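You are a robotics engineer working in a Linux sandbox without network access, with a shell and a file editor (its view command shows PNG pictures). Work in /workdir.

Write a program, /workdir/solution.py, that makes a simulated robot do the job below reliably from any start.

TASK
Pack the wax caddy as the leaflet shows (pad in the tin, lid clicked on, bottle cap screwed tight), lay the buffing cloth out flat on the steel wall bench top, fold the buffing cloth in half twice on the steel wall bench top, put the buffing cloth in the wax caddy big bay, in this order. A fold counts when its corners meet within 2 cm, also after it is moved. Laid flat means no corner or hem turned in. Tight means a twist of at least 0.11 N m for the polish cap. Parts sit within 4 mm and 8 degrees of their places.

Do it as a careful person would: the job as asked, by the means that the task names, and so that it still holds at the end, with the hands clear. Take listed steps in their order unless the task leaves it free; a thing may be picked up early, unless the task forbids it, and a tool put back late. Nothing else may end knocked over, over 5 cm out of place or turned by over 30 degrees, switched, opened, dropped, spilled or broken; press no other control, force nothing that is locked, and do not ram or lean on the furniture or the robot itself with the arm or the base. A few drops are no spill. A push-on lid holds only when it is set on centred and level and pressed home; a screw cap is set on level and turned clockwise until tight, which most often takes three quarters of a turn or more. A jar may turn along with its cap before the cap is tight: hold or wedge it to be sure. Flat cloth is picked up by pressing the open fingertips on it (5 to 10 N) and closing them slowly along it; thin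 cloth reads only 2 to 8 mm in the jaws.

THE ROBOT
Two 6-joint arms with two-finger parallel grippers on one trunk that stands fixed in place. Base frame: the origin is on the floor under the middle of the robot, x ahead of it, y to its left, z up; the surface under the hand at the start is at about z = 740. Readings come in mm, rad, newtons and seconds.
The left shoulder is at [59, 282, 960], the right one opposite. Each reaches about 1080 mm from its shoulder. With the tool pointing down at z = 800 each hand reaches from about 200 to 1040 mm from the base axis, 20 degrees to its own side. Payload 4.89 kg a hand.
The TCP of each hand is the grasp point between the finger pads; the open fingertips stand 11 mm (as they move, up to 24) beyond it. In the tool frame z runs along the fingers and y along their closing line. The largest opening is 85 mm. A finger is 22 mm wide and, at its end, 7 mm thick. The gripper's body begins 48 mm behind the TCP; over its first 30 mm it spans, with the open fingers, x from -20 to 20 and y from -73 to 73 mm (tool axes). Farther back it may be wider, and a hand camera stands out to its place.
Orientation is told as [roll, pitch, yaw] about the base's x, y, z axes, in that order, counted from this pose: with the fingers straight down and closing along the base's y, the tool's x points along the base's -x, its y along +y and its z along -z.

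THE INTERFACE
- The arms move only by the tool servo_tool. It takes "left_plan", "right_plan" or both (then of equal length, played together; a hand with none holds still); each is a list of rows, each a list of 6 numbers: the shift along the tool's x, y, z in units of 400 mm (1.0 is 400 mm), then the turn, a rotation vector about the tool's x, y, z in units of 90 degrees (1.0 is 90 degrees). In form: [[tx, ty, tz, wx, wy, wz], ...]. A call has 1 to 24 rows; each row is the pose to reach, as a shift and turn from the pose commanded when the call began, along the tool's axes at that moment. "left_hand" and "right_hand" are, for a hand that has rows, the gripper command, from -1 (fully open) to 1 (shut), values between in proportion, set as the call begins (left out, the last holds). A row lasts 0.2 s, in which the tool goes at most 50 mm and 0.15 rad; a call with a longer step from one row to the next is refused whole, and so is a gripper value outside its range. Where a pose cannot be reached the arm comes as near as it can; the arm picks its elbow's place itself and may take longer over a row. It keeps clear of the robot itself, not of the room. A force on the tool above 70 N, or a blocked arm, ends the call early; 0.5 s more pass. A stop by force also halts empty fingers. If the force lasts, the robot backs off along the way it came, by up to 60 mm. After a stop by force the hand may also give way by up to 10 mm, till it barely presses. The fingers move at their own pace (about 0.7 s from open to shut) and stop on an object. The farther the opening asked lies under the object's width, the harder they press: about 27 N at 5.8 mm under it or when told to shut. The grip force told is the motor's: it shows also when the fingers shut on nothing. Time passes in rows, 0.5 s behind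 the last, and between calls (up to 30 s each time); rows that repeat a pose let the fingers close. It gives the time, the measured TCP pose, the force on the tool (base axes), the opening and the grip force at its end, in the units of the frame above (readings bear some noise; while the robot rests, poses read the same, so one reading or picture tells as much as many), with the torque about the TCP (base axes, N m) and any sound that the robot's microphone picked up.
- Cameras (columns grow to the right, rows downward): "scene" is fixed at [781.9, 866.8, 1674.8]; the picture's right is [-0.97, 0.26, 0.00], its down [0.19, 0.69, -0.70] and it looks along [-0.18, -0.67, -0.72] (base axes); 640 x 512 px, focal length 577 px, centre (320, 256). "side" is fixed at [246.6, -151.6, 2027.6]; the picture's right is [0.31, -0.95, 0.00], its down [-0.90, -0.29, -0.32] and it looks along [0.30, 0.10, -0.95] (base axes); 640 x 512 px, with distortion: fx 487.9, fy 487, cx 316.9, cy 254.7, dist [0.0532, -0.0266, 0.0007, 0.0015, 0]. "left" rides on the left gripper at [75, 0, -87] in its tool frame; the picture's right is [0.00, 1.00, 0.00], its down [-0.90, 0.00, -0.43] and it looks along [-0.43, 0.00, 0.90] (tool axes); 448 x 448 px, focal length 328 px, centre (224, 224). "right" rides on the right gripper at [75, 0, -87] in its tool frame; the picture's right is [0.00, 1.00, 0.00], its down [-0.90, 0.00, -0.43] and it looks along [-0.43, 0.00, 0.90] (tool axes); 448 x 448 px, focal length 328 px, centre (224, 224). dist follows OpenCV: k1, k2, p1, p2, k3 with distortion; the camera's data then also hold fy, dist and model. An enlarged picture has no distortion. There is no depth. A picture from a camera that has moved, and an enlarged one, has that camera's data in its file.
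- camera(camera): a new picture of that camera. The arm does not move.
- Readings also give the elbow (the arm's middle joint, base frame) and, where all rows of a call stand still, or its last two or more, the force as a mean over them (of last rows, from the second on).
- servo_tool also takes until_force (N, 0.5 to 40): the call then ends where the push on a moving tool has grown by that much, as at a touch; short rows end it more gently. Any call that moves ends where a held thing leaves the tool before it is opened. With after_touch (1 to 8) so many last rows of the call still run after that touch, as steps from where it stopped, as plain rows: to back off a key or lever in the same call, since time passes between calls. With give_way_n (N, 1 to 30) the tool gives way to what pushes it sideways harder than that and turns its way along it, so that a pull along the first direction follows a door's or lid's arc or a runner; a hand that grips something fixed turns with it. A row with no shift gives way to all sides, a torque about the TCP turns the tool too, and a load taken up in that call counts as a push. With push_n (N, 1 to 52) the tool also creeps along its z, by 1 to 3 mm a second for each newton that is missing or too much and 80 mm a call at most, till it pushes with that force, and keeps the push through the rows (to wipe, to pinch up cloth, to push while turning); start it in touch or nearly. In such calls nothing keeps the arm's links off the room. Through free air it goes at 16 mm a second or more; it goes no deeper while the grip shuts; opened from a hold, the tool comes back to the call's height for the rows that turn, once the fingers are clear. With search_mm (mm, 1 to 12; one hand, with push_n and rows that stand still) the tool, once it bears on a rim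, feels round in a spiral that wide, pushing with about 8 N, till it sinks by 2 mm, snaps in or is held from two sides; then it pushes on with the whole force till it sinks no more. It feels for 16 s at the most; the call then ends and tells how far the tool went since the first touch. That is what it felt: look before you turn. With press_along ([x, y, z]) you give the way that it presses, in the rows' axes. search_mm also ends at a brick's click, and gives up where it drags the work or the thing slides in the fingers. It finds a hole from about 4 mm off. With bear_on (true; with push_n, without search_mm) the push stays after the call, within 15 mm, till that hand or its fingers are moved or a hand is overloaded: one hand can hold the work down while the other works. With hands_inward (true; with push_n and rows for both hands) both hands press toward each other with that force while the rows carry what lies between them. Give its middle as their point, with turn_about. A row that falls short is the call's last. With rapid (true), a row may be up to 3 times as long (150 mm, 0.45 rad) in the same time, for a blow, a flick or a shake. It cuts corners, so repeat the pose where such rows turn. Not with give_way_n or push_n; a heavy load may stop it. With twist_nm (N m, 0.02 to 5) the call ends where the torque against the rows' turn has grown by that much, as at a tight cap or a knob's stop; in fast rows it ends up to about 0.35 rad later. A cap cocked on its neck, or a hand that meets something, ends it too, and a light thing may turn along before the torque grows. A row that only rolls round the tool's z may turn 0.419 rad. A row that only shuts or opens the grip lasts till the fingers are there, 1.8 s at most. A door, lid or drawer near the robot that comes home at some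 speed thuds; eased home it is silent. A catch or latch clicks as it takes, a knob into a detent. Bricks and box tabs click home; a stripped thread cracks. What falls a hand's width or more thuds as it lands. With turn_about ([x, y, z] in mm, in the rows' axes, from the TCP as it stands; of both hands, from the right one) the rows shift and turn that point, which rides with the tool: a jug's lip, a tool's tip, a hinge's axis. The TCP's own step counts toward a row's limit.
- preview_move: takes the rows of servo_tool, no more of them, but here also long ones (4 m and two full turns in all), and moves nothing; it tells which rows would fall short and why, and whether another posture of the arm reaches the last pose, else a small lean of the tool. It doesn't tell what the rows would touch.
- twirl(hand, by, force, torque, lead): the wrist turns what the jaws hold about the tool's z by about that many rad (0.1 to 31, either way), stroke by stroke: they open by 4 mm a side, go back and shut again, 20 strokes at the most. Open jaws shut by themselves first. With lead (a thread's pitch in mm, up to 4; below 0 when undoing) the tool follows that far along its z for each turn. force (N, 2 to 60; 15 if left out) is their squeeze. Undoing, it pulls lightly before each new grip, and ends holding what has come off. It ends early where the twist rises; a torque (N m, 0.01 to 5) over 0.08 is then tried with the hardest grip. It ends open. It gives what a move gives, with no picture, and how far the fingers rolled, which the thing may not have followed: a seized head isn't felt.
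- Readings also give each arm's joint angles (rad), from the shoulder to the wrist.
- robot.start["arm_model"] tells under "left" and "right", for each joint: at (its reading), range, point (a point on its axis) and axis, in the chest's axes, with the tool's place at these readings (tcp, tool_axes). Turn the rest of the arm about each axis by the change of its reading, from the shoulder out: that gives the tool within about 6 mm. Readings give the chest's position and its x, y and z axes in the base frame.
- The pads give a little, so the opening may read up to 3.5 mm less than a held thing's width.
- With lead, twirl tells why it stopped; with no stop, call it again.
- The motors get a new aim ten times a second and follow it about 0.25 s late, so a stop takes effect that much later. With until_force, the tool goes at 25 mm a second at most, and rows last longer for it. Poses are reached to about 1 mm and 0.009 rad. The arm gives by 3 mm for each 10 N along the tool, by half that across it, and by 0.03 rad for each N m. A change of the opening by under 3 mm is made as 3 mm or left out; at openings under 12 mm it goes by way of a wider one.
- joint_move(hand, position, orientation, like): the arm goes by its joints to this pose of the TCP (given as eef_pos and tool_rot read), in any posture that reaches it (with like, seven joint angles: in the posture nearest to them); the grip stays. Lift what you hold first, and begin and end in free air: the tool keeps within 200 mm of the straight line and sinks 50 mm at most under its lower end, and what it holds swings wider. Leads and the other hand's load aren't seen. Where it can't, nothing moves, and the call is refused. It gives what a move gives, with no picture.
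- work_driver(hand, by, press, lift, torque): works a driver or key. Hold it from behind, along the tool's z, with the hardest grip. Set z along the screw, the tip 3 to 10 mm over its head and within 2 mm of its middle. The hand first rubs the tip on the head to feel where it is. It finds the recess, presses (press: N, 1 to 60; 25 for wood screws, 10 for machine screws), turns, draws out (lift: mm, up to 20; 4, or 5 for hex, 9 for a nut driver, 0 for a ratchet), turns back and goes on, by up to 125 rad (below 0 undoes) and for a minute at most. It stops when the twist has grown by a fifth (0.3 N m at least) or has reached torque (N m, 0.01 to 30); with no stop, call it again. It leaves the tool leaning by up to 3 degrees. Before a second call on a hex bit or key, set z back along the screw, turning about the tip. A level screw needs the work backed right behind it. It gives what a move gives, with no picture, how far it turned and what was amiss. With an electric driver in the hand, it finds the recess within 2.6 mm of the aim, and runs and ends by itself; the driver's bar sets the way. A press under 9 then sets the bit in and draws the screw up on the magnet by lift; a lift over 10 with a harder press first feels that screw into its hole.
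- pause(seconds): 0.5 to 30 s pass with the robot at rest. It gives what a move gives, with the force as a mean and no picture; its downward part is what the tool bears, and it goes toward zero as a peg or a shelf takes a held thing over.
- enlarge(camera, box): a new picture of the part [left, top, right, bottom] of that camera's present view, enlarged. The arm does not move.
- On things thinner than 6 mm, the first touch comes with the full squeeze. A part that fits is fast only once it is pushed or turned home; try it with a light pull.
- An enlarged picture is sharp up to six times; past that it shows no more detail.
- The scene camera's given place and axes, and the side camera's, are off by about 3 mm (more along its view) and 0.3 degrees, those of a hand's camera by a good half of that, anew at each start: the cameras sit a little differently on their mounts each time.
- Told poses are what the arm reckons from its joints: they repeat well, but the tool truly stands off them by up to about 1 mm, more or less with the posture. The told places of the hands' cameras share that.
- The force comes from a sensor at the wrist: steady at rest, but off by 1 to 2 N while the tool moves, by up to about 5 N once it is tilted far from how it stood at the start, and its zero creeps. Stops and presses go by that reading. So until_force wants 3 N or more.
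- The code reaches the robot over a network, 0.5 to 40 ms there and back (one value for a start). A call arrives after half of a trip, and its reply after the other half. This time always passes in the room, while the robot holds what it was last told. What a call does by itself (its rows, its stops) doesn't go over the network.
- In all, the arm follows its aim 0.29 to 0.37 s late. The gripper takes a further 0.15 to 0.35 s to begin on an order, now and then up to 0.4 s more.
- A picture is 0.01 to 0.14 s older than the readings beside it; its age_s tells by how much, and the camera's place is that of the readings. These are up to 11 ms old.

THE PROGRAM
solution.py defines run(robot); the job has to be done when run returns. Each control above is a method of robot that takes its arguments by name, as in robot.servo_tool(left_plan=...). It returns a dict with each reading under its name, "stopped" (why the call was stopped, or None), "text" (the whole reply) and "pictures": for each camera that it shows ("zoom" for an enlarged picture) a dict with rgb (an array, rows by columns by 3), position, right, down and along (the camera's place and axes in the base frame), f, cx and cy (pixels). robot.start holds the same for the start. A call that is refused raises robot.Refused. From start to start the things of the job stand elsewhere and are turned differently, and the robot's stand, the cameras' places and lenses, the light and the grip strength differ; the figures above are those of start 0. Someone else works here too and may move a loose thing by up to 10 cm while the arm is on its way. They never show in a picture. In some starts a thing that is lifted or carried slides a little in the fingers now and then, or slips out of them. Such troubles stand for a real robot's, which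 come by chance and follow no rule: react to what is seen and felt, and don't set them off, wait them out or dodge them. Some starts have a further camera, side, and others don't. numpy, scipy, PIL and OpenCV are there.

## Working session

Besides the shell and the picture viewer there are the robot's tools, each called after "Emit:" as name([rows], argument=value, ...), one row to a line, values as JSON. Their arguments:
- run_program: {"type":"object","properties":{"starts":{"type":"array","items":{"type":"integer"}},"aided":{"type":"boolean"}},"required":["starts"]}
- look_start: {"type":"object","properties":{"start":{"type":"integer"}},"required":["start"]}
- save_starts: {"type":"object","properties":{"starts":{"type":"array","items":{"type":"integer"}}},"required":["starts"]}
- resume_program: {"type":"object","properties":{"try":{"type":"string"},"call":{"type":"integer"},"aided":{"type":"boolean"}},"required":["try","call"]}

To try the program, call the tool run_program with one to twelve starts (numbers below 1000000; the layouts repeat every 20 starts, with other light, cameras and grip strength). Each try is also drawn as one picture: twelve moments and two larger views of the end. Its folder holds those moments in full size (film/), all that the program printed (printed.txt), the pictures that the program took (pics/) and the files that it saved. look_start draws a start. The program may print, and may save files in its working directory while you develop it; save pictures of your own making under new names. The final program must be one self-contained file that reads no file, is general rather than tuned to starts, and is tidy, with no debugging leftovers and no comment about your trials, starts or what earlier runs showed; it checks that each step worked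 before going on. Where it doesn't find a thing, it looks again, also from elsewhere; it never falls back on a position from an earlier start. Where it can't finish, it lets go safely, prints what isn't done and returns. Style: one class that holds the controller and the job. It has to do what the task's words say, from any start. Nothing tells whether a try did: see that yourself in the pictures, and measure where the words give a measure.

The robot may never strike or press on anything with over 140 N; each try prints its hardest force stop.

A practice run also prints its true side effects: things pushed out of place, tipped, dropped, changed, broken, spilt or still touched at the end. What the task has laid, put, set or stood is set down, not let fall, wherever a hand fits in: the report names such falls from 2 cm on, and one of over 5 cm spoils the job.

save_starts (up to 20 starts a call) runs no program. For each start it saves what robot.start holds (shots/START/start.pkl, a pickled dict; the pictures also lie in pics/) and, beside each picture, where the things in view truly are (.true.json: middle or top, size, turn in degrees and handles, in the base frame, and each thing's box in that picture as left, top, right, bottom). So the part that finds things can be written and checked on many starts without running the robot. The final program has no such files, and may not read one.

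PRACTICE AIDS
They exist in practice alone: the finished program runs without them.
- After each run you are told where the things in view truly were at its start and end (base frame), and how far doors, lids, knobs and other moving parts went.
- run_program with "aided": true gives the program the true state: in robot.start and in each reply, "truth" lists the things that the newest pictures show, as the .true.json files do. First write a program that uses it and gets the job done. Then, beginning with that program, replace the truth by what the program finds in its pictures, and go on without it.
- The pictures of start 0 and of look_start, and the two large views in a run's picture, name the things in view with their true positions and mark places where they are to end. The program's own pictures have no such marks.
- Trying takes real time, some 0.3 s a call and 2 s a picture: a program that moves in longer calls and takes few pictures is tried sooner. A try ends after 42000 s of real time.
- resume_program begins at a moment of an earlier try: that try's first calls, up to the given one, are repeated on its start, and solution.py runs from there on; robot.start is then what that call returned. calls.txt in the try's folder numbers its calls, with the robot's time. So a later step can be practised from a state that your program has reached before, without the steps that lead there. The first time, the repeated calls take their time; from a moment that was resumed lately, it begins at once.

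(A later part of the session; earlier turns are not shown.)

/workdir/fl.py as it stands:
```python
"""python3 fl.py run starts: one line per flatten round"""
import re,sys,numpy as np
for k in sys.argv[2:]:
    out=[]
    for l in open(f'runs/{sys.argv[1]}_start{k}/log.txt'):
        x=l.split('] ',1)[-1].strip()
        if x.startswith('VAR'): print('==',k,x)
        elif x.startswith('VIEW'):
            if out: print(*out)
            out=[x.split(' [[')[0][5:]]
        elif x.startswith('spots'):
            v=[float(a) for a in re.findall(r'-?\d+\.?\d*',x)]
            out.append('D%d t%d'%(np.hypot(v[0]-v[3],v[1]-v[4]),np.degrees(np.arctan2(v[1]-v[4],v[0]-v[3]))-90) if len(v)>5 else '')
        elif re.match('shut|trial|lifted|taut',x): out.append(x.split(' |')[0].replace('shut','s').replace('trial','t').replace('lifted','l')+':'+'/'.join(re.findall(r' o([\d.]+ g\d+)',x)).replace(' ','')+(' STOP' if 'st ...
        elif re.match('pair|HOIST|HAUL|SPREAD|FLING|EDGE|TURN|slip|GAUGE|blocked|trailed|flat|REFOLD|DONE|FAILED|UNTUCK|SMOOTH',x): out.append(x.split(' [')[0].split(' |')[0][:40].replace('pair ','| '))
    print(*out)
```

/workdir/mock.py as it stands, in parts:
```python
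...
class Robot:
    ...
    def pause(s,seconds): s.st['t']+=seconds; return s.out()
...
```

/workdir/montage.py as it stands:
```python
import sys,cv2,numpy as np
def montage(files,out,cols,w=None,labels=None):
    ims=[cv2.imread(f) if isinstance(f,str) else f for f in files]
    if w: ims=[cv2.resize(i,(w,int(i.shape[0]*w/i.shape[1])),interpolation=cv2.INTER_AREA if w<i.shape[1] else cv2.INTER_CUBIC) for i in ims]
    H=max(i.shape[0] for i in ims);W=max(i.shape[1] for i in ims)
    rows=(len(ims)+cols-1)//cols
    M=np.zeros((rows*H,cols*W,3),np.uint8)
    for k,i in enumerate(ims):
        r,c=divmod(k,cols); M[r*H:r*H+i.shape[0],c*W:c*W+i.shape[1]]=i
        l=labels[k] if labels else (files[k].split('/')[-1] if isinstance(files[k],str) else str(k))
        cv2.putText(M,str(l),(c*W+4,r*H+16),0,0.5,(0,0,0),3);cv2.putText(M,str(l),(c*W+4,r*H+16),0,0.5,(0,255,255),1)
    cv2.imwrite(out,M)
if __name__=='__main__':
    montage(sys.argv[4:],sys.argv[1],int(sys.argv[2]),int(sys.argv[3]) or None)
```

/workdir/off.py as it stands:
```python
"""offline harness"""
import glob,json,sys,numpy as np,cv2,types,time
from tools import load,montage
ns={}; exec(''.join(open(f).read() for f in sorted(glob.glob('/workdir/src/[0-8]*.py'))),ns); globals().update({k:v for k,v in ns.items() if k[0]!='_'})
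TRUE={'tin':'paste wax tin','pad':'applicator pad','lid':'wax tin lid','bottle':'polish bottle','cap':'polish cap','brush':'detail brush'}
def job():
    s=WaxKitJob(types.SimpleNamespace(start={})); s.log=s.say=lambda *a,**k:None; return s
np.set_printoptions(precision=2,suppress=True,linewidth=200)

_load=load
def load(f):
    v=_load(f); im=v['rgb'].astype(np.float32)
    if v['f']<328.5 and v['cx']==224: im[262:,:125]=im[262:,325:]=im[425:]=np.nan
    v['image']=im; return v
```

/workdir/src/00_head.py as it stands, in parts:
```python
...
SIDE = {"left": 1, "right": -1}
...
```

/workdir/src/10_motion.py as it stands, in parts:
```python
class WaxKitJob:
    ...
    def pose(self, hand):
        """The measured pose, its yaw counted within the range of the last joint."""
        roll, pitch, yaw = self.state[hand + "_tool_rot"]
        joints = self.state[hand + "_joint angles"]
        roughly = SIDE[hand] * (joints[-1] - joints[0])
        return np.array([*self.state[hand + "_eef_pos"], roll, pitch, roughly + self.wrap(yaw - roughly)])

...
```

View /workdir/runs/046_start82/film.png

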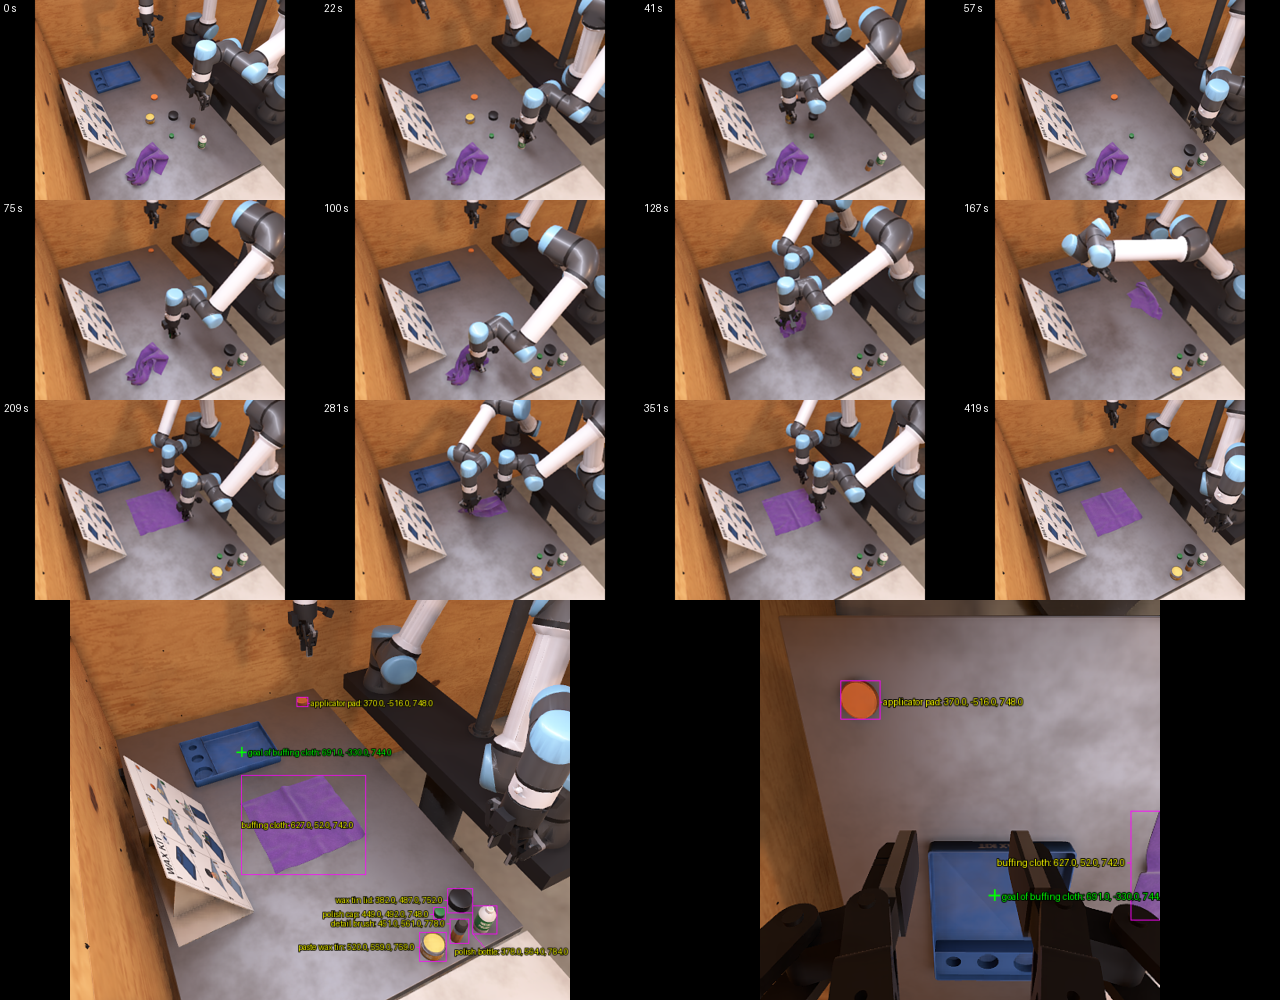

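```bash
cd /workdir; cat > /tmp/poses.py <<'E'
import json,glob,sys,numpy as np
np.set_printoptions(precision=2,suppress=True,linewidth=200)
for f in sorted(glob.glob(sys.argv[1]+'/p*view_cloth*.json')+glob.glob(sys.argv[1]+'/p*spot*.json')):
    d=json.load(open(f)); print(f.split('/')[-1][:12],d['t'],np.array(d['pose']),'cam-around',(np.array(d['position'])-d['around']).round())
E
python3 /tmp/poses.py runs/046_start82 | head -12; echo; python3 /tmp/poses.py runs/046_start87 | head -60; python3 - <<'E'
import json
d=json.load(open('/workdir/runs/046_start82/p013_spot_cloth_.json'))
for k,v in d['known'].items(): print(k,{a:b for a,b in v.items() if a in('centre','size','top','turn')})
E
```

```text
p013_spot_cl 82.6 [ 791.9   375.   1154.     -0.      0.23   -0.01] cam-around [-53.   2. 517.]
p014_view_cl 84.6 [ 696.5  362.  1079.3    0.    -0.2    0. ] cam-around [-189.   -0.  410.]
p015_view_cl 86.3 [ 825.6   231.6  1059.      0.36    0.17   -0.01] cam-around [ -30. -161.  412.]
p016_view_cl 87.2 [ 825.1   233.1  1058.9     0.36    0.17   -0.01] cam-around [ -30. -160.  412.]
p017_view_cl 89.0 [ 844.3   471.6  1055.3    -0.31    0.22    0.  ] cam-around [ -5. 136. 413.]
p018_spot_cl 119.0 [ 617.1    54.8  1158.1    -0.      0.23    0.  ] cam-around [ -1.   1. 520.]
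p019_view_cl 120.4 [ 551.7  142.5 1079.4   -0.    -0.2    0. ] cam-around [-190.    0.  411.]
p020_view_cl 122.4 [ 689.8     3.6  1057.3     0.39    0.19   -0.  ] cam-around [ -20. -171.  411.]
p021_view_cl 123.3 [ 693.3     8.2  1055.7     0.38    0.2    -0.01] cam-around [ -16. -166.  410.]
p022_view_cl 125.4 [ 704.3   296.   1055.     -0.44    0.23    0.  ] cam-around [ -2. 191. 410.]
p023_spot_cl 162.1 [ 619.     53.7  1156.8     0.      0.24   -0.  ] cam-around [  1.   0. 520.]
p024_view_cl 163.9 [ 335.2    87.2  1079.7    -0.     -0.2     0.01] cam-around [-190.   -1.  411.]

p013_spot_cl 80.8 [ 810.3  334.2 1131.1    0.     0.2   -0. ] cam-around [-40.   7. 492.]
p014_view_cl 83.1 [ 569.4  331.5 1080.3    0.    -0.2    0. ] cam-around [-191.   -0.  411.]
p015_view_cl 84.7 [ 724.1   179.2  1055.3     0.43    0.24    0.  ] cam-around [   1. -189.  411.]
p016_view_cl 86.1 [ 774.5   235.1  1048.8     0.27    0.39   -0.  ] cam-around [  69. -120.  415.]
p017_view_cl 88.1 [ 723.5   486.2  1055.8    -0.43    0.23    0.  ] cam-around [ -0. 191. 411.]
p018_spot_cl 112.8 [ 616.6    11.2  1158.3     0.      0.23    0.  ] cam-around [ -2.   1. 521.]
p019_view_cl 114.4 [ 389.1   -77.8  1080.3    -0.01   -0.2     0.  ] cam-around [-190.   -0.  412.]
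p020_view_cl 116.4 [ 504.6  -193.5  1061.6     0.33    0.12   -0.01] cam-around [ -48. -144.  414.]
p021_view_cl 117.4 [ 532.6  -172.8  1056.4     0.27    0.22    0.  ] cam-around [ -11. -119.  415.]
p022_view_cl 119.7 [ 543.1    76.8  1056.3    -0.44    0.23   -0.  ] cam-around [  0. 190. 411.]
p023_spot_cl 155.8 [ 618.7    10.1  1158.2    -0.      0.24   -0.  ] cam-around [  1.   1. 521.]
p024_spot_cl 157.0 [ 678.9    11.3  1157.3    -0.01    0.23    0.  ] cam-around [-161.    0.  520.]
p025_view_cl 158.8 [ 688.9    12.   1079.1     0.01   -0.2     0.  ] cam-around [-190.   -0.  411.]
p026_view_cl 160.8 [ 747.2   -46.3  1069.6     0.17   -0.04   -0.  ] cam-around [-119.  -72.  413.]
p027_view_cl 161.7 [ 748.2   -45.5  1068.8     0.17   -0.04   -0.  ] cam-around [-118.  -71.  413.]
p028_view_cl 163.5 [ 841.5   166.1  1055.1    -0.44    0.24    0.  ] cam-around [ -1. 191. 411.]
p029_spot_cl 199.1 [ 617.9    10.3  1158.8     0.      0.24    0.  ] cam-around [  0.   1. 522.]
p030_view_cl 200.5 [ 561.3   -9.8 1079.4    0.    -0.2   -0. ] cam-around [-190.    1.  410.]
p031_view_cl 202.1 [ 652.9  -100.5  1065.8     0.26    0.06    0.  ] cam-around [ -78. -112.  414.]
p032_view_cl 203.2 [ 659.2   -95.9  1063.4     0.25    0.07   -0.  ] cam-around [ -71. -107.  414.]
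p033_view_cl 205.2 [ 715.9   143.2  1054.7    -0.44    0.23   -0.  ] cam-around [  0. 191. 410.]
p034_spot_cl 244.1 [ 617.5    10.   1158.      0.      0.23    0.  ] cam-around [ -1.   0. 521.]
p035_view_cl 245.5 [ 581.     19.7  1079.8    -0.     -0.2    -0.01] cam-around [-190.    1.  411.]
p036_view_cl 247.4 [ 676.7   -73.7  1064.2     0.27    0.07    0.  ] cam-around [ -74. -116.  414.]
p037_view_cl 248.3 [ 679.    -71.   1063.2     0.26    0.08   -0.  ] cam-around [ -71. -113.  413.]
p038_view_cl 250.5 [ 735.2   172.8  1056.1    -0.43    0.23    0.  ] cam-around [ -0. 190. 411.]
p039_spot_cl 285.0 [ 617.7    10.2  1158.4     0.      0.23   -0.  ] cam-around [ -1.   0. 521.]
p040_view_cl 286.8 [ 341.    16.2 1080.2   -0.    -0.2    0. ] cam-around [-190.   -1.  412.]
p041_view_cl 288.6 [ 495.7  -136.2  1055.8     0.43    0.24    0.  ] cam-around [   0. -190.  411.]
p042_view_cl 290.3 [ 636.4    16.8  1035.5     0.      0.67    0.  ] cam-around [190.  -0. 411.]
p043_view_cl 292.1 [ 495.4   169.9  1056.2    -0.43    0.24   -0.  ] cam-around [  0. 190. 411.]
p044_spot_cl 307.2 [ 477.6    17.1  1157.9     0.      0.23   -0.  ] cam-around [ -1.  -1. 520.]
p045_view_cl 308.5 [ 332.3    17.4  1080.7    -0.     -0.19   -0.  ] cam-around [-190.    1.  412.]
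p046_view_cl 310.2 [ 487.7  -136.9  1055.1     0.43    0.24    0.  ] cam-around [   1. -190.  410.]
p047_view_cl 312.0 [ 626.3    17.3  1034.9     0.      0.67   -0.  ] cam-around [189.   0. 410.]
p048_view_cl 313.7 [ 485.7   169.6  1056.     -0.44    0.23    0.  ] cam-around [ -2. 190. 410.]
p049_spot_cl 331.3 [ 482.7    19.1  1158.5    -0.      0.23    0.01] cam-around [ -0.  -0. 521.]
p050_view_cl 332.6 [ 330.9   16.7 1080.2    0.    -0.2   -0. ] cam-around [-190.    1.  411.]
p051_view_cl 334.3 [ 483.5  -137.7  1054.8     0.44    0.24   -0.  ] cam-around [  -1. -190.  410.]
p052_view_cl 335.9 [ 625.     15.9  1035.4     0.      0.67   -0.  ] cam-around [190.   0. 411.]
p053_view_cl 337.7 [ 484.7   168.3  1056.3    -0.43    0.23    0.  ] cam-around [ -0. 189. 411.]
p054_spot_cl 361.7 [ 618.1    10.9  1158.4     0.      0.23   -0.  ] cam-around [  0.   2. 521.]
p055_view_cl 363.3 [ 535.6   118.9  1079.5    -0.01   -0.19    0.01] cam-around [-190.    0.  411.]
p056_view_cl 365.4 [ 672.5   -18.4  1056.9     0.39    0.19   -0.01] cam-around [ -22. -170.  411.]
p057_view_cl 366.3 [ 680.     -8.5  1054.8     0.36    0.21   -0.  ] cam-around [ -12. -158.  411.]
p058_view_cl 368.5 [ 689.7   271.9  1056.4    -0.44    0.24    0.  ] cam-around [  0. 190. 411.]
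p059_spot_cl 393.8 [ 617.5     7.9  1159.2     0.      0.23   -0.01] cam-around [ -1.  -2. 522.]
p060_view_cl 395.4 [ 391.1  -94.8 1079.9    0.    -0.2    0. ] cam-around [-189.   -1.  411.]
p061_view_cl 397.6 [ 501.5  -204.   1061.      0.31    0.11   -0.  ] cam-around [ -54. -136.  413.]
p062_view_cl 398.5 [ 520.8  -189.9  1057.2     0.27    0.17    0.  ] cam-around [ -29. -119.  413.]
p063_view_cl 400.8 [ 544.8    59.5  1056.5    -0.44    0.24    0.  ] cam-around [  0. 190. 412.]
paste wax tin {'centre': [520.0, 559.0, 759.0], 'size': [56.0, 56.0, 38.0]}
polish bottle {'centre': [378.0, 564.0, 784.0], 'size': [38.0, 38.0, 89.0]}
detail brush {'centre': [451.0, 561.0, 778.0], 'size': [27.0, 27.0, 76.0]}
applicator pad {'centre': [370.0, -516.0, 748.0], 'size': [44.0, 44.0, 16.0]}
wax tin lid {'centre': [382.0, 487.0, 752.0], 'size': [58.0, 58.0, 24.0]}
polish cap {'centre': [449.0, 492.0, 748.0], 'size': [25.0, 25.0, 17.0]}
buffing cloth {'centre': [801.0, 382.0, 755.0]}
steel wall bench top {'top': [680.0, 5.0, 740.0], 'size': [1190.0, 780.0]}
wax caddy big bay {'top': [691.0, -330.0, 744.0], 'size': [212.0, 212.0]}
wax caddy {'centre': [730.0, -330.0, 755.0], 'size': [222.0, 300.0, 30.0]}
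leaflet {'centre': [969.0, 79.0, 873.0], 'size': [420.0, 193.0, 265.0]}
wing nut {'centre': [610.0, 820.0, 750.0], 'size': [36.0, 15.0, 20.0]}
tall head nut {'centre': [610.0, 880.0, 754.0], 'size': [21.0, 21.0, 28.0]}
air cleaner lid {'centre': [690.0, 850.0, 746.0], 'size': [58.0, 58.0, 12.0]}
pleated element {'centre': [690.0, 940.0, 758.0], 'size': [51.0, 51.0, 36.0]}
dipstick {'centre': [791.0, 874.0, 794.0], 'size': [23.0, 23.0, 93.0]}
```

```bash
cd /workdir; python3 montage.py m1.png 3 448 runs/046_start77/p0*_view_strip_.png runs/046_start82/p04*_view_strip_.png runs/046_start76/p0*_view_strip_.png runs/046_start79/p04*_view_strip_.png runs/046_start84/p04*_view_strip_.png
```

```text
(no output)
```

View /workdir/m1.png

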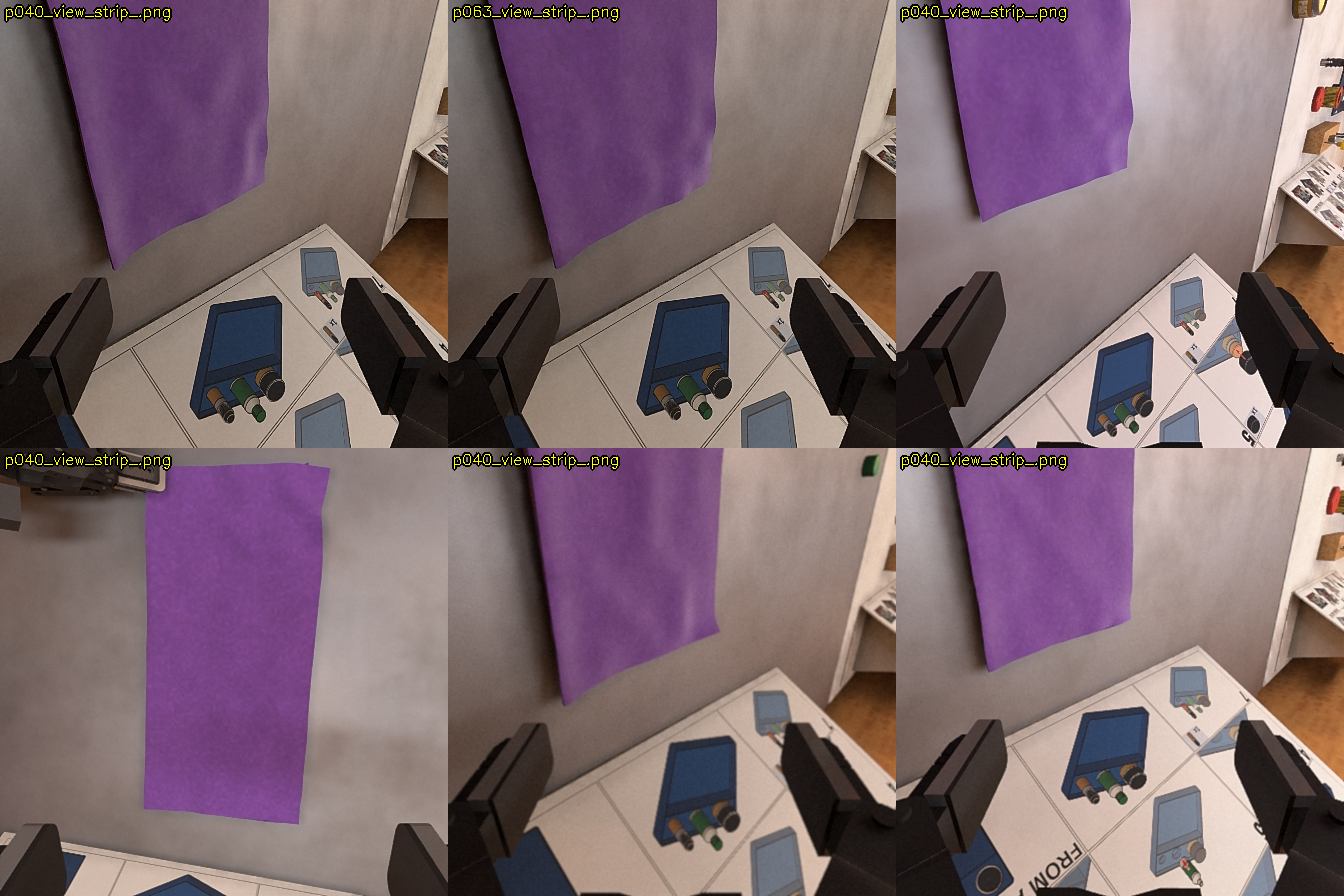

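```bash
cd /workdir
python3 - <<'E'
import pickle,numpy as np
np.set_printoptions(precision=3,suppress=True)
s=pickle.load(open('shots/0/start.pkl','rb'))
for h in ('left','right'):
    m=s['arm_model'][h]; print(h,type(m)); print(m)
E
grep -n ' 8[01]\.[0-9] s' runs/046_start82/calls.txt; grep swept runs/046_start87/log.txt; grep -n ' 7[789]\.[0-9] s' runs/046_start87/calls.txt; cat exps/head.py; cat mk.sh
```

```text
left <class 'dict'>
{'at': [0.00663, 0.18972, 0.0, 1.75179, 1.94133, 1.57045, 0.00681], 'range': [[-2.96706, 2.96706], [-1.65806, 1.95477], [0.0, 0.0], [0.03491, 2.86234], [-1.15192, 4.76475], [-2.96706, 2.96706], [-3.05433, 3.05433]], 'point': [[60.0, 420.0, 0.0], [59.1, 282.0, 0.0], [59.1, 282.0, 0.0], [140.1, 412.5, 417.4], [505.5, 410.0, 275.4], [504.6, 283.0, 275.4], [604.6, 282.3, 175.4]], 'axis': [[0.0, 0.0, -1.0], [0.0067, 1.0, 0.0], [0.0, 0.0, 0.0], [0.0067, 1.0, 0.0], [-0.0067, -1.0, 0.0], [1.0, -0.0067, -0.0001], [0.0001, 0.0003, 1.0]], 'slides': [False, False, False, False, False, False, False], 'tcp': [604.6, 282.3, 33.3], 'tool_axes': [[-1.0, -0.0001, 0.0001], [-0.0001, 1.0, -0.0003], [-0.0001, -0.0003, -1.0]]}
right <class 'dict'>
{'at': [0.1103, 0.22497, 0.0, 1.50692, 1.73329, 1.57132, 0.11065], 'range': [[-2.96706, 2.96706], [-1.65806, 1.95477], [0.0, 0.0], [0.03491, 2.86234], [-1.15192, 4.76475], [-2.96706, 2.96706], [-3.05433, 3.05433]], 'point': [[60.0, -420.0, 0.0], [44.8, -282.8, 0.0], [44.8, -282.8, 0.0], [153.5, -402.6, 414.3], [538.0, -360.0, 351.4], [524.1, -233.8, 351.4], [623.6, -222.8, 251.5]], 'axis': [[0.0, 0.0, 1.0], [-0.1101, 0.9939, 0.0], [0.0, 0.0, 0.0], [-0.1101, 0.9939, 0.0], [0.1101, -0.9939, 0.0], [-0.9939, -0.1101, -0.0012], [0.0013, -0.0004, -1.0]], 'slides': [False, False, False, False, False, False, False], 'tcp':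 [623.8, -222.8, 109.4], 'tool_axes': [[-1.0, 0.0004, -0.0013], [0.0004, 1.0, -0.0004], [0.0013, -0.0004, -1.0]]}
63:63 80.3 s servo_tool
64:64 80.3 s camera
[ 335  78.3] swept [('tin', [419.0, -618.0, 759.0]), ('pad', [425.0, 384.0, 748.0]), ('lid', [560.0, 457.0, 752.0]), ('bottle', [426.0, 462.0, 784.0]), ('cap', [494.0, 386.0, 751.0]), ('brush', [497.0, 457.0, 778.0])] [ 738. -428.]
62:62 77.0 s servo_tool
63:63 78.3 s servo_tool
64:64 78.3 s camera
def variant():
    L=open('/workdir/variants.txt').read().strip().split('\n'); open('/workdir/variants.txt','w').write('\n'.join(L[1:])+'\n'); return eval('dict(%s)'%L[0]),L[0]
def run(robot):
    s=Dev(robot); V,txt=variant(); s.log('VAR',txt); g=V.get
    def peek(name,p,half=170):
        c=dict(position=np.array(CAM['position']),right=np.array(CAM['right']),down=np.array(CAM['down']),along=np.array(CAM['along']),f=CAM['f'],cx=CAM['cx'],cy=CAM['cy'])
        m=s.project(c,p); r=half*c['f']/np.linalg.norm(c['position']-p)
        pic=s.note(robot.enlarge(camera='scene',box=[int(v) for v in (*(m-r),*(m+r))]))['pictures']['zoom']; s.n+=1; cv2.imwrite('p%03d_%s.png'%(s.n,name),pic['rgb'][:,:,::-1]); report(name)
    def report(name):
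        O=s.own(); s.log('  ',name,'spread %.0f'%np.linalg.norm(O-O[:,None],axis=2).max(),O.astype(int).tolist(),s.T['buffing cloth']['top_z'])
    def top(name,hand,xy):
        s.fly({hand:[s.raised(hand,900),s.eye(xy,330,(-120,0))]},{hand:85}); s.picture(hand,[*xy,742],125); report(name)
    CAM=s.note(robot.camera(camera='scene'))['pictures']['scene']
    STATE={60:((690,-378),[[835,-223],[850,196]],[[562.0, 90.0], [413.5, 11.9], [561.9, -59.5], [712.5, 14.0]]),
           57:((588,-379),[[742,-184],[786,234]],[[501.5, 89.5], [353.5, 14.8], [502.6, -57.0], [653.7, 13.0]]),
           9:((641,-430),[[786,-260],[786,160]],[[481,50.],[330,-24],[481,-99],[632,-24]])}
    import os; bay,s.leaflet,mids=(np.array(v,float) for v in STATE[int(os.getcwd().split('start')[-1].split('_')[0])]); s.caddy={'bay':bay}
    s.work=np.array([min(760, s.leaflet[:, 0].min() - 45) - 195, max(bay[1] + 380, 10)])
    def jaw(name,half=60,dz=-30): s.picture('left',s.pose('left')[:3]+[0,14,dz],half); s.say(name); report(name)
    both=lambda v:dict.fromkeys(HANDS,v)
#!/bin/bash
cd /workdir
if [ -n "$1" ]; then cat src/[0-8]*.py src/dev.py $1 > solution.py; else cat src/[0-9]*.py | grep -v '# dev$' > solution.py; fi
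python3 -m py_compile solution.py && date
```

```bash
cd /workdir; cat > /tmp/reach.py <<'E'
import json,glob,sys,numpy as np
from scipy.spatial.transform import Rotation
np.set_printoptions(precision=2,suppress=True,linewidth=200)
DOWN=np.diag([-1.,1,-1]); BASE={'left':np.array([60,420,960.]),'right':np.array([60,-420,960.])}; SIDE={'left':1,'right':-1}
def span(hand,pose):
    z=(Rotation.from_euler('xyz',pose[3:]).as_matrix()@DOWN)[:,2]
    P=pose[:3]-242*z-BASE[hand]
    a=np.arctan2(P[1],P[0])+SIDE[hand]*np.arcsin(134/np.hypot(*P[:2]))
    side=np.array([-np.sin(a),np.cos(a),0]); w=np.cross(z,side); w/=np.linalg.norm(w)
    Q=P-100*w; Q-=(Q@side)*side
    return np.linalg.norm(Q)
if __name__=='__main__':
  v=[]
  for f in sorted(glob.glob('runs/046*/p*view_*.json')+glob.glob('runs/046*/p*spot*.json')+glob.glob('runs/046*/p*gauge*.json')):
    d=json.load(open(f)); v.append((span(d['hand'],np.array(d['pose'])),f))
    if 'strip' in f: print(f,np.array(d['pose']),v[-1][0].round())
  print(np.histogram([a for a,_ in v],bins=np.arange(740,830,5)))
  print(span('left',np.array([604.6,282.2,993.2,0,0,0])),np.hypot(445.5,275.4))
  for p in ([689.4,-50.1,773.7],[693.6,-20.6,770.4],[666.6,-64.4,770.4],[691.6,-47.0,777.6]): print(p,span('left',np.array([*p,.87,0,0])))
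E
python3 /tmp/reach.py
cat > solution.py <<'E'
def run(robot):
    print(robot.pause(seconds=.5)['text'])
E
```

```text
runs/046_start76/p040_view_strip_.json [ 560.4   122.9  1039.8    -0.22    0.24   -0.  ] 593.0
runs/046_start77/p040_view_strip_.json [686.6  -50.1  831.2    0.86  -0.    -0.02] 816.0
runs/046_start77/p063_view_strip_.json [687.2  -50.9  832.5    0.86  -0.01  -0.01] 816.0
runs/046_start79/p040_view_strip_.json [664.2  -69.9  831.2    0.86  -0.    -0.01] 816.0
runs/046_start79/p063_view_strip_.json [666.2  -66.   828.7    0.86  -0.    -0.  ] 817.0
runs/046_start80/p045_view_strip_.json [690.   -47.1  832.4    0.86  -0.01  -0.01] 817.0
runs/046_start81/p040_view_strip_.json [688.8  -48.1  832.     0.86   0.    -0.01] 817.0
runs/046_start81/p068_view_strip_.json [687.5  -50.7  832.1    0.86  -0.01  -0.01] 816.0
runs/046_start82/p040_view_strip_.json [692.   -35.2  875.5    0.87  -0.    -0.01] 817.0
runs/046_start83/p045_view_strip_.json [689.1  -46.3  832.9    0.86  -0.    -0.  ] 816.0
runs/046_start84/p040_view_strip_.json [691.4  -37.3  874.4    0.86   0.    -0.01] 817.0
(array([  4,   5,  11,   7,   3,   5,  21,  14,   2,   4,   6,   9,  10,   4,  11, 211,   0]), array([740, 745, 750, 755, 760, 765, 770, 775, 780, 785, 790, 795, 800, 805, 810, 815, 820, 825]))
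523.6865032660075 523.7512863946016
[689.4, -50.1, 773.7] 818.0029227149188
[693.6, -20.6, 770.4] 798.5284301056033
[666.6, -64.4, 770.4] 813.7935008501107
[691.6, -47.0, 777.6] 817.2757616611591
```

Emit:
resume_program(try="046_start82", call=64)

```text
start 82: the program ran to its end; ended at 81 s after 1 calls; force stops 1, the hardest at 542 N; side effects: none; picture: runs/047_start82/film.png
truly, at the start (base frame, mm): paste wax tin middle [665.0, 128.0, 759.0], turned -11.0 degrees; polish bottle middle [497.0, 400.0, 784.0], turned 56.0 degrees; detail brush middle [473.0, 272.0, 778.0], turned 120.0 degrees; applicator pad middle [567.0, -28.0, 748.0], turned 129.0 degrees; wax tin lid middle [533.0, 161.0, 752.0], turned -38.0 degrees; polish cap middle [607.0, 279.0, 748.0], turned -63.0 degrees; buffing cloth middle [801.0, 382.0, 755.0], its own corners [[849.0, 439.0, 741.0], [905.0, 379.0, 760.0], [717.0, 322.0, 742.0], [752.0, 449.0, 741.0]], 30% lying open; steel wall bench top top [680.0, 5.0, 740.0], turned -90.0 degrees; wax caddy big bay top [691.0, -330.0, 744.0], turned -90.0 degrees; wax caddy middle [730.0, -330.0, 755.0], turned -90.0 degrees
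truly, at the end (base frame, mm): paste wax tin middle [520.0, 559.0, 759.0], turned -11.0 degrees; polish bottle middle [378.0, 564.0, 784.0], turned 52.0 degrees; detail brush middle [451.0, 561.0, 778.0], turned 124.0 degrees; applicator pad middle [370.0, -516.0, 748.0], turned 128.0 degrees; wax tin lid middle [382.0, 487.0, 752.0], turned -35.0 degrees; polish cap middle [449.0, 492.0, 748.0], turned -65.0 degrees; buffing cloth middle [801.0, 382.0, 755.0], its own corners [[849.0, 439.0, 741.0], [905.0, 379.0, 760.0], [717.0, 322.0, 742.0], [752.0, 449.0, 741.0]], 30% lying open; steel wall bench top top [680.0, 5.0, 740.0], turned -90.0 degrees; wax caddy big bay top [691.0, -330.0, 744.0], turned -90.0 degrees; wing nut middle [610.0, 820.0, 750.0], turned -90.0 degrees; tall head nut middle [610.0, 880.0, 754.0], turned -90.0 degrees
t: 81.3
left_eef_pos: [450.5, 488.7, 899.6]
left_tool_rot: [0.0, 0.0, 0.0]
left_contact_force: [0.0, 0.2, -0.5]
left_mean force: [-0.07, 0.16, -0.52]
left_wrist_torque: [-0.04, 0.0, -0.01]
left_opening: 44.9
left_grip_force: 0.1
left_joint angles: [-0.52, -0.084, 0.0, 2.32, 2.236, 1.571, -0.52]
left_elbow: [33.0, 396.0, 1383.8]
right_eef_pos: [400.8, -389.7, 1040.1]
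right_tool_rot: [-0.001, 0.007, 0.0]
right_contact_force: [-0.1, 0.1, -0.1]
right_mean force: [-0.09, 0.2, -0.15]
right_wrist_torque: [-0.02, -0.01, -0.01]
right_opening: 64.4
right_grip_force: 0.1
right_joint angles: [-0.311, -0.41, 0.0, 2.152, 1.737, 1.574, -0.311]
right_elbow: [-99.1, -361.0, 1350.0]
chest position: [0.0, -0.1, 960.1]
chest axes: [[1.0, 0.0, 0.0], [0.0, 1.0, 0.0], [0.0, 0.0, 1.0]]
stops so far: 1, the hardest at 542 N
```

```bash
cd /workdir; python3 fl.py 046 78 85 86 87 76| cut -c1-230; python3 vs.py 046 78:1: 86:1:
```

```text
== 78 VAR  ACROSS
p13 0.307 0.31 794.0 5.0 6.0 6.8T3 6.8T1 7.3 | 21.1 1 HOIST  s:3.2g3 t:2.9g2 trailed
p18 0.269 0.28 797.0 0.4T1 3.1 4.8T0 5.5 6.3 | 13.6 -1 HOIST  s:2.9g7 t:2.9g6 trailed
p23 0.320 0.33 783.0 0.4T1 0.7T0 2.2T3 2.3 5.2 | 4.4 -1 SPREAD D191 t53 s:2.4g2/2.4g23 t:2.4g1/2.4g23 l:1.6g24/2.4g23 taut 213:1.6g25/2.4g23 STOP FLING
p28 0.658 0.66 766.0 0.6T1 2.0T3 4.7T2 6.2T0 6.3 | 3.1 -1 SPREAD D232 t-42 s:2.4g10/3.2g24 t:2.4g10/3.2g24 l:2.4g11/3.2g24 taut 281:2.4g10/3.2g24 STOP FLING
p33 0.525 0.52 783.0 0.3T1 1.1T3 3.2 4.9T2 5.7 | 5.9 -1 SPREAD D293 t3 s:1.9g9/3.5g4 t:1.6g8/2.4g24 l:1.6g9/2.4g25 taut 375:2.4g10/2.4g24 STOP FLING
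p38 0.436 0.44 770.0 0.6T1 1.0T3 3.2 3.8 6.0T2 | 5.5 -1 SPREAD D173 t2 s:2.9g11/4.5g25 t:2.4g10/3.5g25 l:2.4g10/3.5g25 taut 173:2.4g25/3.5g24 STOP FLING
p43 0.332 0.34 793.0 0.8T1 2.6 4.5 5.1 6.8 | 7.9 -1 SPREAD D251 t-15 s:3.2g24/3.5g25 t:2.9g24/3.5g24 l:2.9g24/3.2g24 taut 296:2.9g25/3.5g24 STOP FLING
p48 0.506 0.51 782.0 1.1T1 3.9T2 8.9 | 6.8 1 SPREAD D188 t-41 s:2.4g24/6.4g2 slip stop t:2.4g25/0.0g13
p53 0.516 0.52 782.0 0.7T1 2.5T2 7.9 | 8.8 -1 SPREAD D225 t-41 s:3.2g7/2.9g5 t:3.2g6/2.4g4 l:3.2g6/2.4g5 taut 231:3.2g9/3.5g7 STOP EDGE
p58 0.747 0.73 770.0 1.6T0 4.6T3 6.2 7.0 8.4 | 6.5 1 SPREAD D224 t-8 s:2.9g5/2.9g5 t:2.9g5/2.9g4 l:2.9g5/2.9g5 taut 214:2.9g6/2.9g5 STOP FLING FAILED Unfinished('the cloth could not b
== 85 VAR EAGER
p13 0.307 0.31 807.0 1.2T3 6.6 7.6T1 8.8 10.6 | 49.7 1 HOIST  s:2.5g25 t:2.5g25 trailed
p18 0.363 0.37 789.0 1.0T1 1.7T3 4.0T2 5.0 5.4 | 6.3 1 SPREAD D206 t-48 s:2.9g5/2.5g25 t:2.9g6/2.5g25 l:2.9g6/2.5g25 taut 334:2.9g6/2.5g26 STOP FLING
p23 0.651 0.66 762.0 0.8T0 2.1T1 3.7 4.8 6.3 | 2.9 -1 SPREAD D231 t-49 s:4.3g2/2.5g21 t:2.5g25/2.5g21 l:2.5g25/2.5g21 taut 207:2.5g25/2.5g21 STOP EDGE
p28 0.965 0.98 760.0 1.5T2 1.7T0 1.9T1 3.9 4.2 flat? side 269 dent 5 raised 6 False HAUL
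p33 0.965 0.97 760.0 1.2T2 1.4T0 2.3T1 3.9 4.2 flat? side 272 dent 4 raised 7 False | 3.8 -1 SPREAD D222 t0 s:2.9g7/2.9g6 t:2.9g6/2.9g5 l:2.9g6/2.9g6 taut 213:2.9g7/2.9g6 STOP EDGE
p38 0.965 0.99 760.0 1.2T0 2.0T2 2.2T1 4.2 4.5 flat? side 272 dent 8 raised 7 False HAUL
p43 0.967 0.98 761.0 1.0T0 1.4T2 2.4T1 5.7 flat? side 280 dent 6 raised 9 False | 3.5 -1 SPREAD D229 t0 s:2.9g9/2.5g26 t:2.9g9/2.5g25 l:2.9g9/2.5g26 taut 213:2.9g8/2.5g25 STOP EDGE
p48 0.979 0.98 761.0 1.0T0 1.5T2 1.9T1 5.9T3 flat? side 285 dent 2 raised 14 False HAUL
p53 0.946 0.96 763.0 1.1T2 1.5T0 2.3 2.7T1 11.3 flat? side 249 dent 6 raised 5 True HAUL
p58 0.974 0.98 763.0 0.9T0 1.1T2 2.0T1 3.3T3 6.7 flat? side 261 dent 1 raised 4 False | 2.9 -1 SPREAD D234 t-2 s:2.5g25/2.5g26 t:2.5g25/2.5g25 l:2.5g26/2.5g26 taut 213:2.5g25/2.5g24 STOP EDGE FAILED Unfinished('the cloth could not
== 86 VAR  ACROSS
p13 0.302 0.31 795.0 0.5T3 4.2 7.2 7.6 8.0 | 20.5 1 HOIST  s:2.4g41 t:2.4g40 trailed
p18 0.279 0.3 797.0 1.1T1 1.4T3 1.4T0 2.4 3.1 | 5.6 -1 SPREAD D159 t-29 s:3.2g4/2.4g16 t:2.4g41/2.4g15 l:2.4g40/2.4g15 taut 354:2.4g40/2.8g16 STOP FLING
p23 0.631 0.61 785.0 0.3T2 1.3T1 1.9T3 11.9 | 2.2 1 SPREAD D182 t22 s:2.8g40/2.4g41 t:2.8g40/2.4g40 l:2.8g40/2.4g40 taut 180:2.8g40/2.4g41 STOP FLING
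p28 0.570 0.58 784.0 0.6T1 0.6T0 3.4 5.6 7.8 | 5.4 -1 SPREAD D176 t23 s:2.4g41/2.4g41 t:2.4g40/2.4g40 l:2.4g40/2.4g41 taut 167:2.4g41/2.4g40 STOP FLING
p33 0.618 0.62 781.0 0.6T1 0.8T0 2.9 6.0 6.4T2 | 4.6 1 SPREAD D164 t0 s:3.2g40/2.8g13 t:3.2g40/2.8g12 l:3.2g41/2.8g12 taut 137:3.2g40/2.8g12 STOP FLING
p38 0.650 0.66 768.0 0.5T0 0.5T2 0.7T1 4.2 5.1 | 1.8 1 SPREAD D194 t-1 s:2.8g6/2.8g11 t:2.8g5/2.8g11 l:2.8g6/2.8g10 taut 178:2.8g7/2.8g11 STOP FLING
p43 0.624 0.64 787.0 0.6T0 0.7T1 2.1T2 3.6 7.7 | 5.0 -1 SPREAD D210 t3 s:2.8g40/2.4g40 t:2.4g40/2.0g40 l:2.4g40/2.0g41 taut 219:2.4g41/2.4g41 STOP FLING
p48 0.331 0.35 779.0 0.3T0 0.5T2 5.1 5.8 6.0 | 3.7 -1 SPREAD D199 t-32 s:2.8g41/2.4g40 t:2.8g40/2.4g41 l:2.8g41/2.4g40 trailed
p53 0.201 0.21 806.0 0.6T2 3.9 4.5 5.9 7.2T0 | 20.5 1 HOIST  s:3.6g40 t:3.6g41 trailed
p58 0.184 0.2 803.0 1.5T2 3.6 4.7 4.8 5.9 | 22.2 1 HOIST  s:3.6g18 t:3.2g17 trailed FAILED Unfinished('the cloth could not b
== 87 VAR EAGER ACROSS
p13 0.399 0.41 793.0 0.6T1 0.6T0 0.9 3.2 4.8 | 15.8 1 HOIST  s:2.4g29 t:2.4g30 trailed
p18 0.316 0.33 808.0 0.7T3 0.9T1 0.9T0 4.2 4.6 | 2.6 -1 SPREAD D195 t-49 s:2.4g21/4.4g3 t:2.4g21/2.7g30 l:2.4g21/2.7g29 taut 333:2.4g20/2.7g30 STOP FLING
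p24 0.634 0.65 788.0 0.8T3 1.4T0 4.4 5.1 10.0 | 10.9 -1 SPREAD D223 t-13 s:2.4g29/2.0g30 t:2.4g29/2.0g29 l:2.4g29/2.0g29 taut 209:2.4g29/2.0g29 STOP EDGE
p29 0.613 0.63 765.0 0.5T3 3.0 4.1 5.9 6.7 | 8.6 -1 SPREAD D226 t22 s:4.1g30/2.7g9 t:4.1g29/2.7g8 l:3.6g29/2.7g9 taut 218:3.6g30/2.7g10 STOP EDGE
p34 0.482 0.48 768.0 1.7T3 4.2 5.0 5.2 6.4 | 8.6 1 SPREAD D195 t-34 s:3.2g30/2.7g7 t:2.4g29/2.7g7 l:2.4g29/2.7g7 taut 182:2.4g29/2.7g7 STOP FLING
p39 0.431 0.44 787.0 3.5 5.9 7.1 7.2 9.5 | 12.4 -1 SPREAD D164 t-23 s:2.4g24/0.0g20
p44 0.443 0.45 786.0 2.8T0 3.1 6.3 7.3 7.3 | 10.5 -1 SPREAD D186 t-14 s:2.4g25/0.0g14
p49 0.429 0.43 785.0 2.6T0 4.8 4.9 5.0 6.2 | 13.5 1 HOIST  s:2.4g29 t:2.4g29 trailed
p54 0.193 0.2 812.0 2.1T2 5.5 5.9 6.4T3 7.8 | 29.1 -1 HOIST  s:2.7g10 t:2.7g9 trailed
p59 0.203 0.21 804.0 0.6 6.4T0 6.5 8.2 8.5 | 14.2 1 HOIST  s:7.1g24 t:2.0g8 trailed FAILED Unfinished('the cloth could not b
== 76 VAR
p13 0.312 0.31 802.0 1.3T3 6.2 6.5T0 6.9T1 7.7 | 56.0 -1 HOIST  s:2.4g39 t:2.4g39 trailed
p18 0.322 0.32 792.0 1.4T3 4.1 4.3T1 6.0 8.0 | 7.0 -1 SPREAD D218 t-35 s:2.4g39/2.4g39 t:2.4g39/2.4g39 l:2.4g39/2.4g40 taut 330:2.4g39/2.4g40 STOP FLING
p23 0.775 0.76 769.0 0.4T3 1.2T1 1.5T2 9.4 | 2.1 1 SPREAD D229 t-49 s:2.4g28/2.4g39 t:2.4g28/2.4g40 l:2.4g28/2.4g39 taut 213:2.4g27/2.4g40 STOP FLING
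p28 0.974 0.96 755.0 0.9T3 1.1T1 1.5T0 1.7T2 8.2 flat? side 279 dent 5 raised 3 True HAUL
p33 1.007 0.98 749.0 0.9T3 1.3T0 1.3T1 1.6T2 flat? side 292 dent 1 raised 3 True GAUGE p38 size D274 t-93 s:2.9g7/2.4g16 t:2.9g7/2.4g15 slip stop GAUGE p44 size  s:2.4g10 t:2.0g11 GAUGE p47 size DONE
```

View /workdir/m1.png

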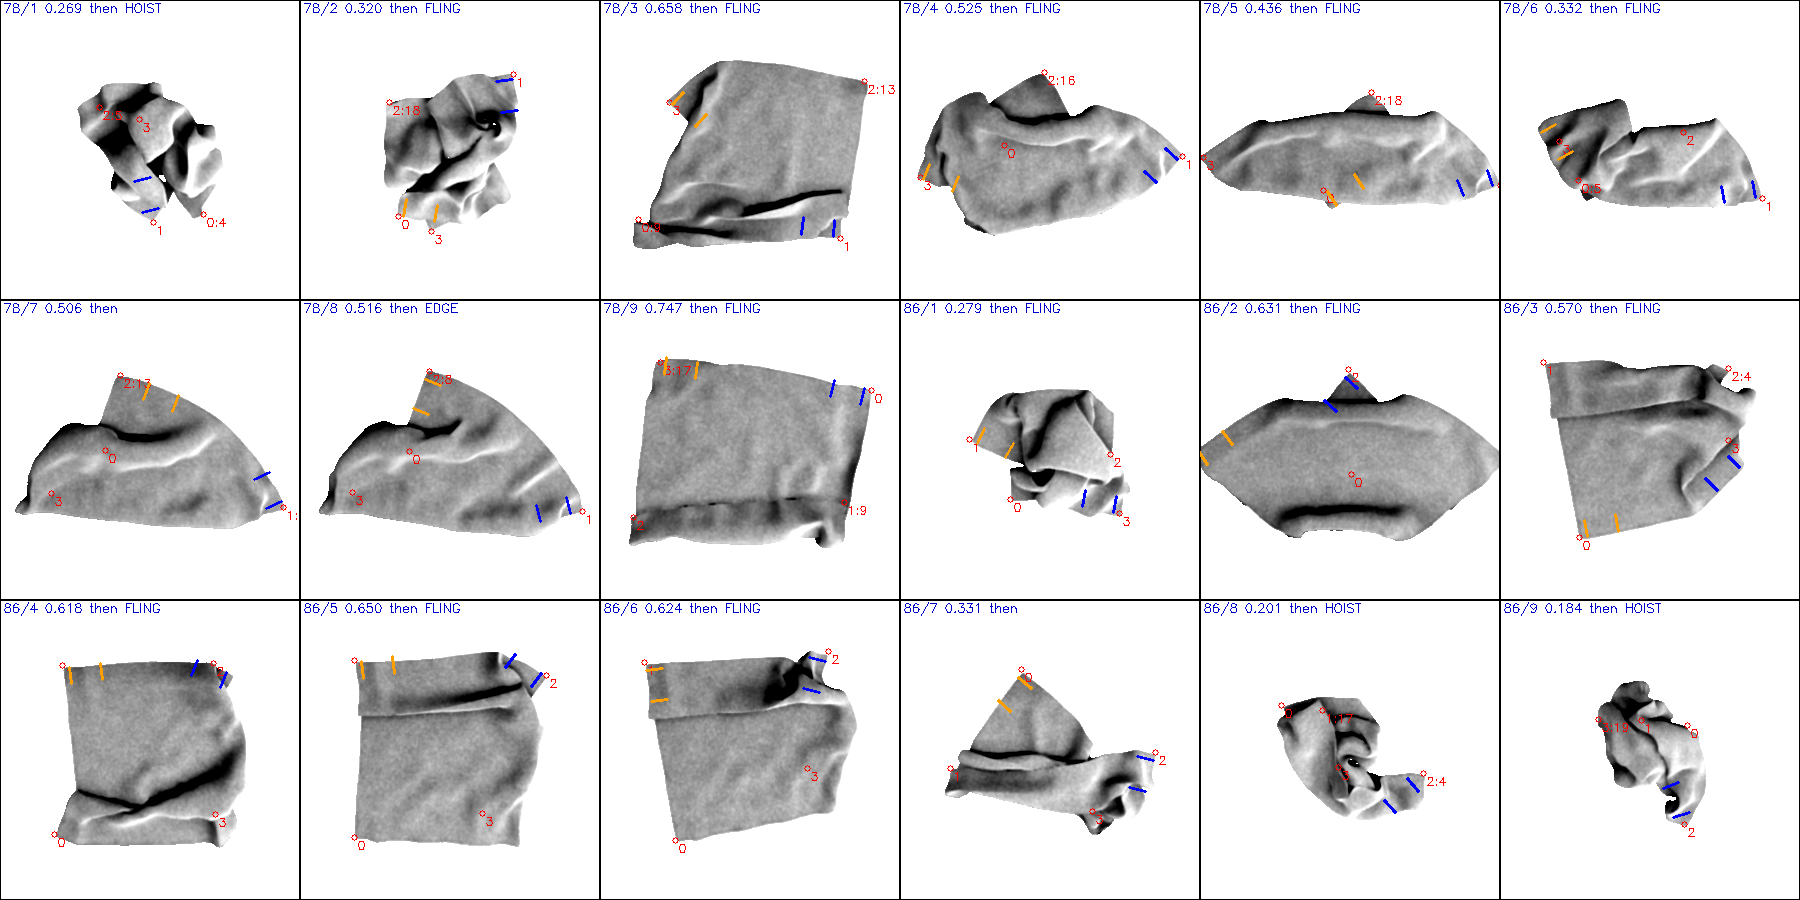

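```bash
cd /workdir; python3 vs.py 046 85:1: 76:2: 82:3:5 82:7:
```

```text
(no output)
```

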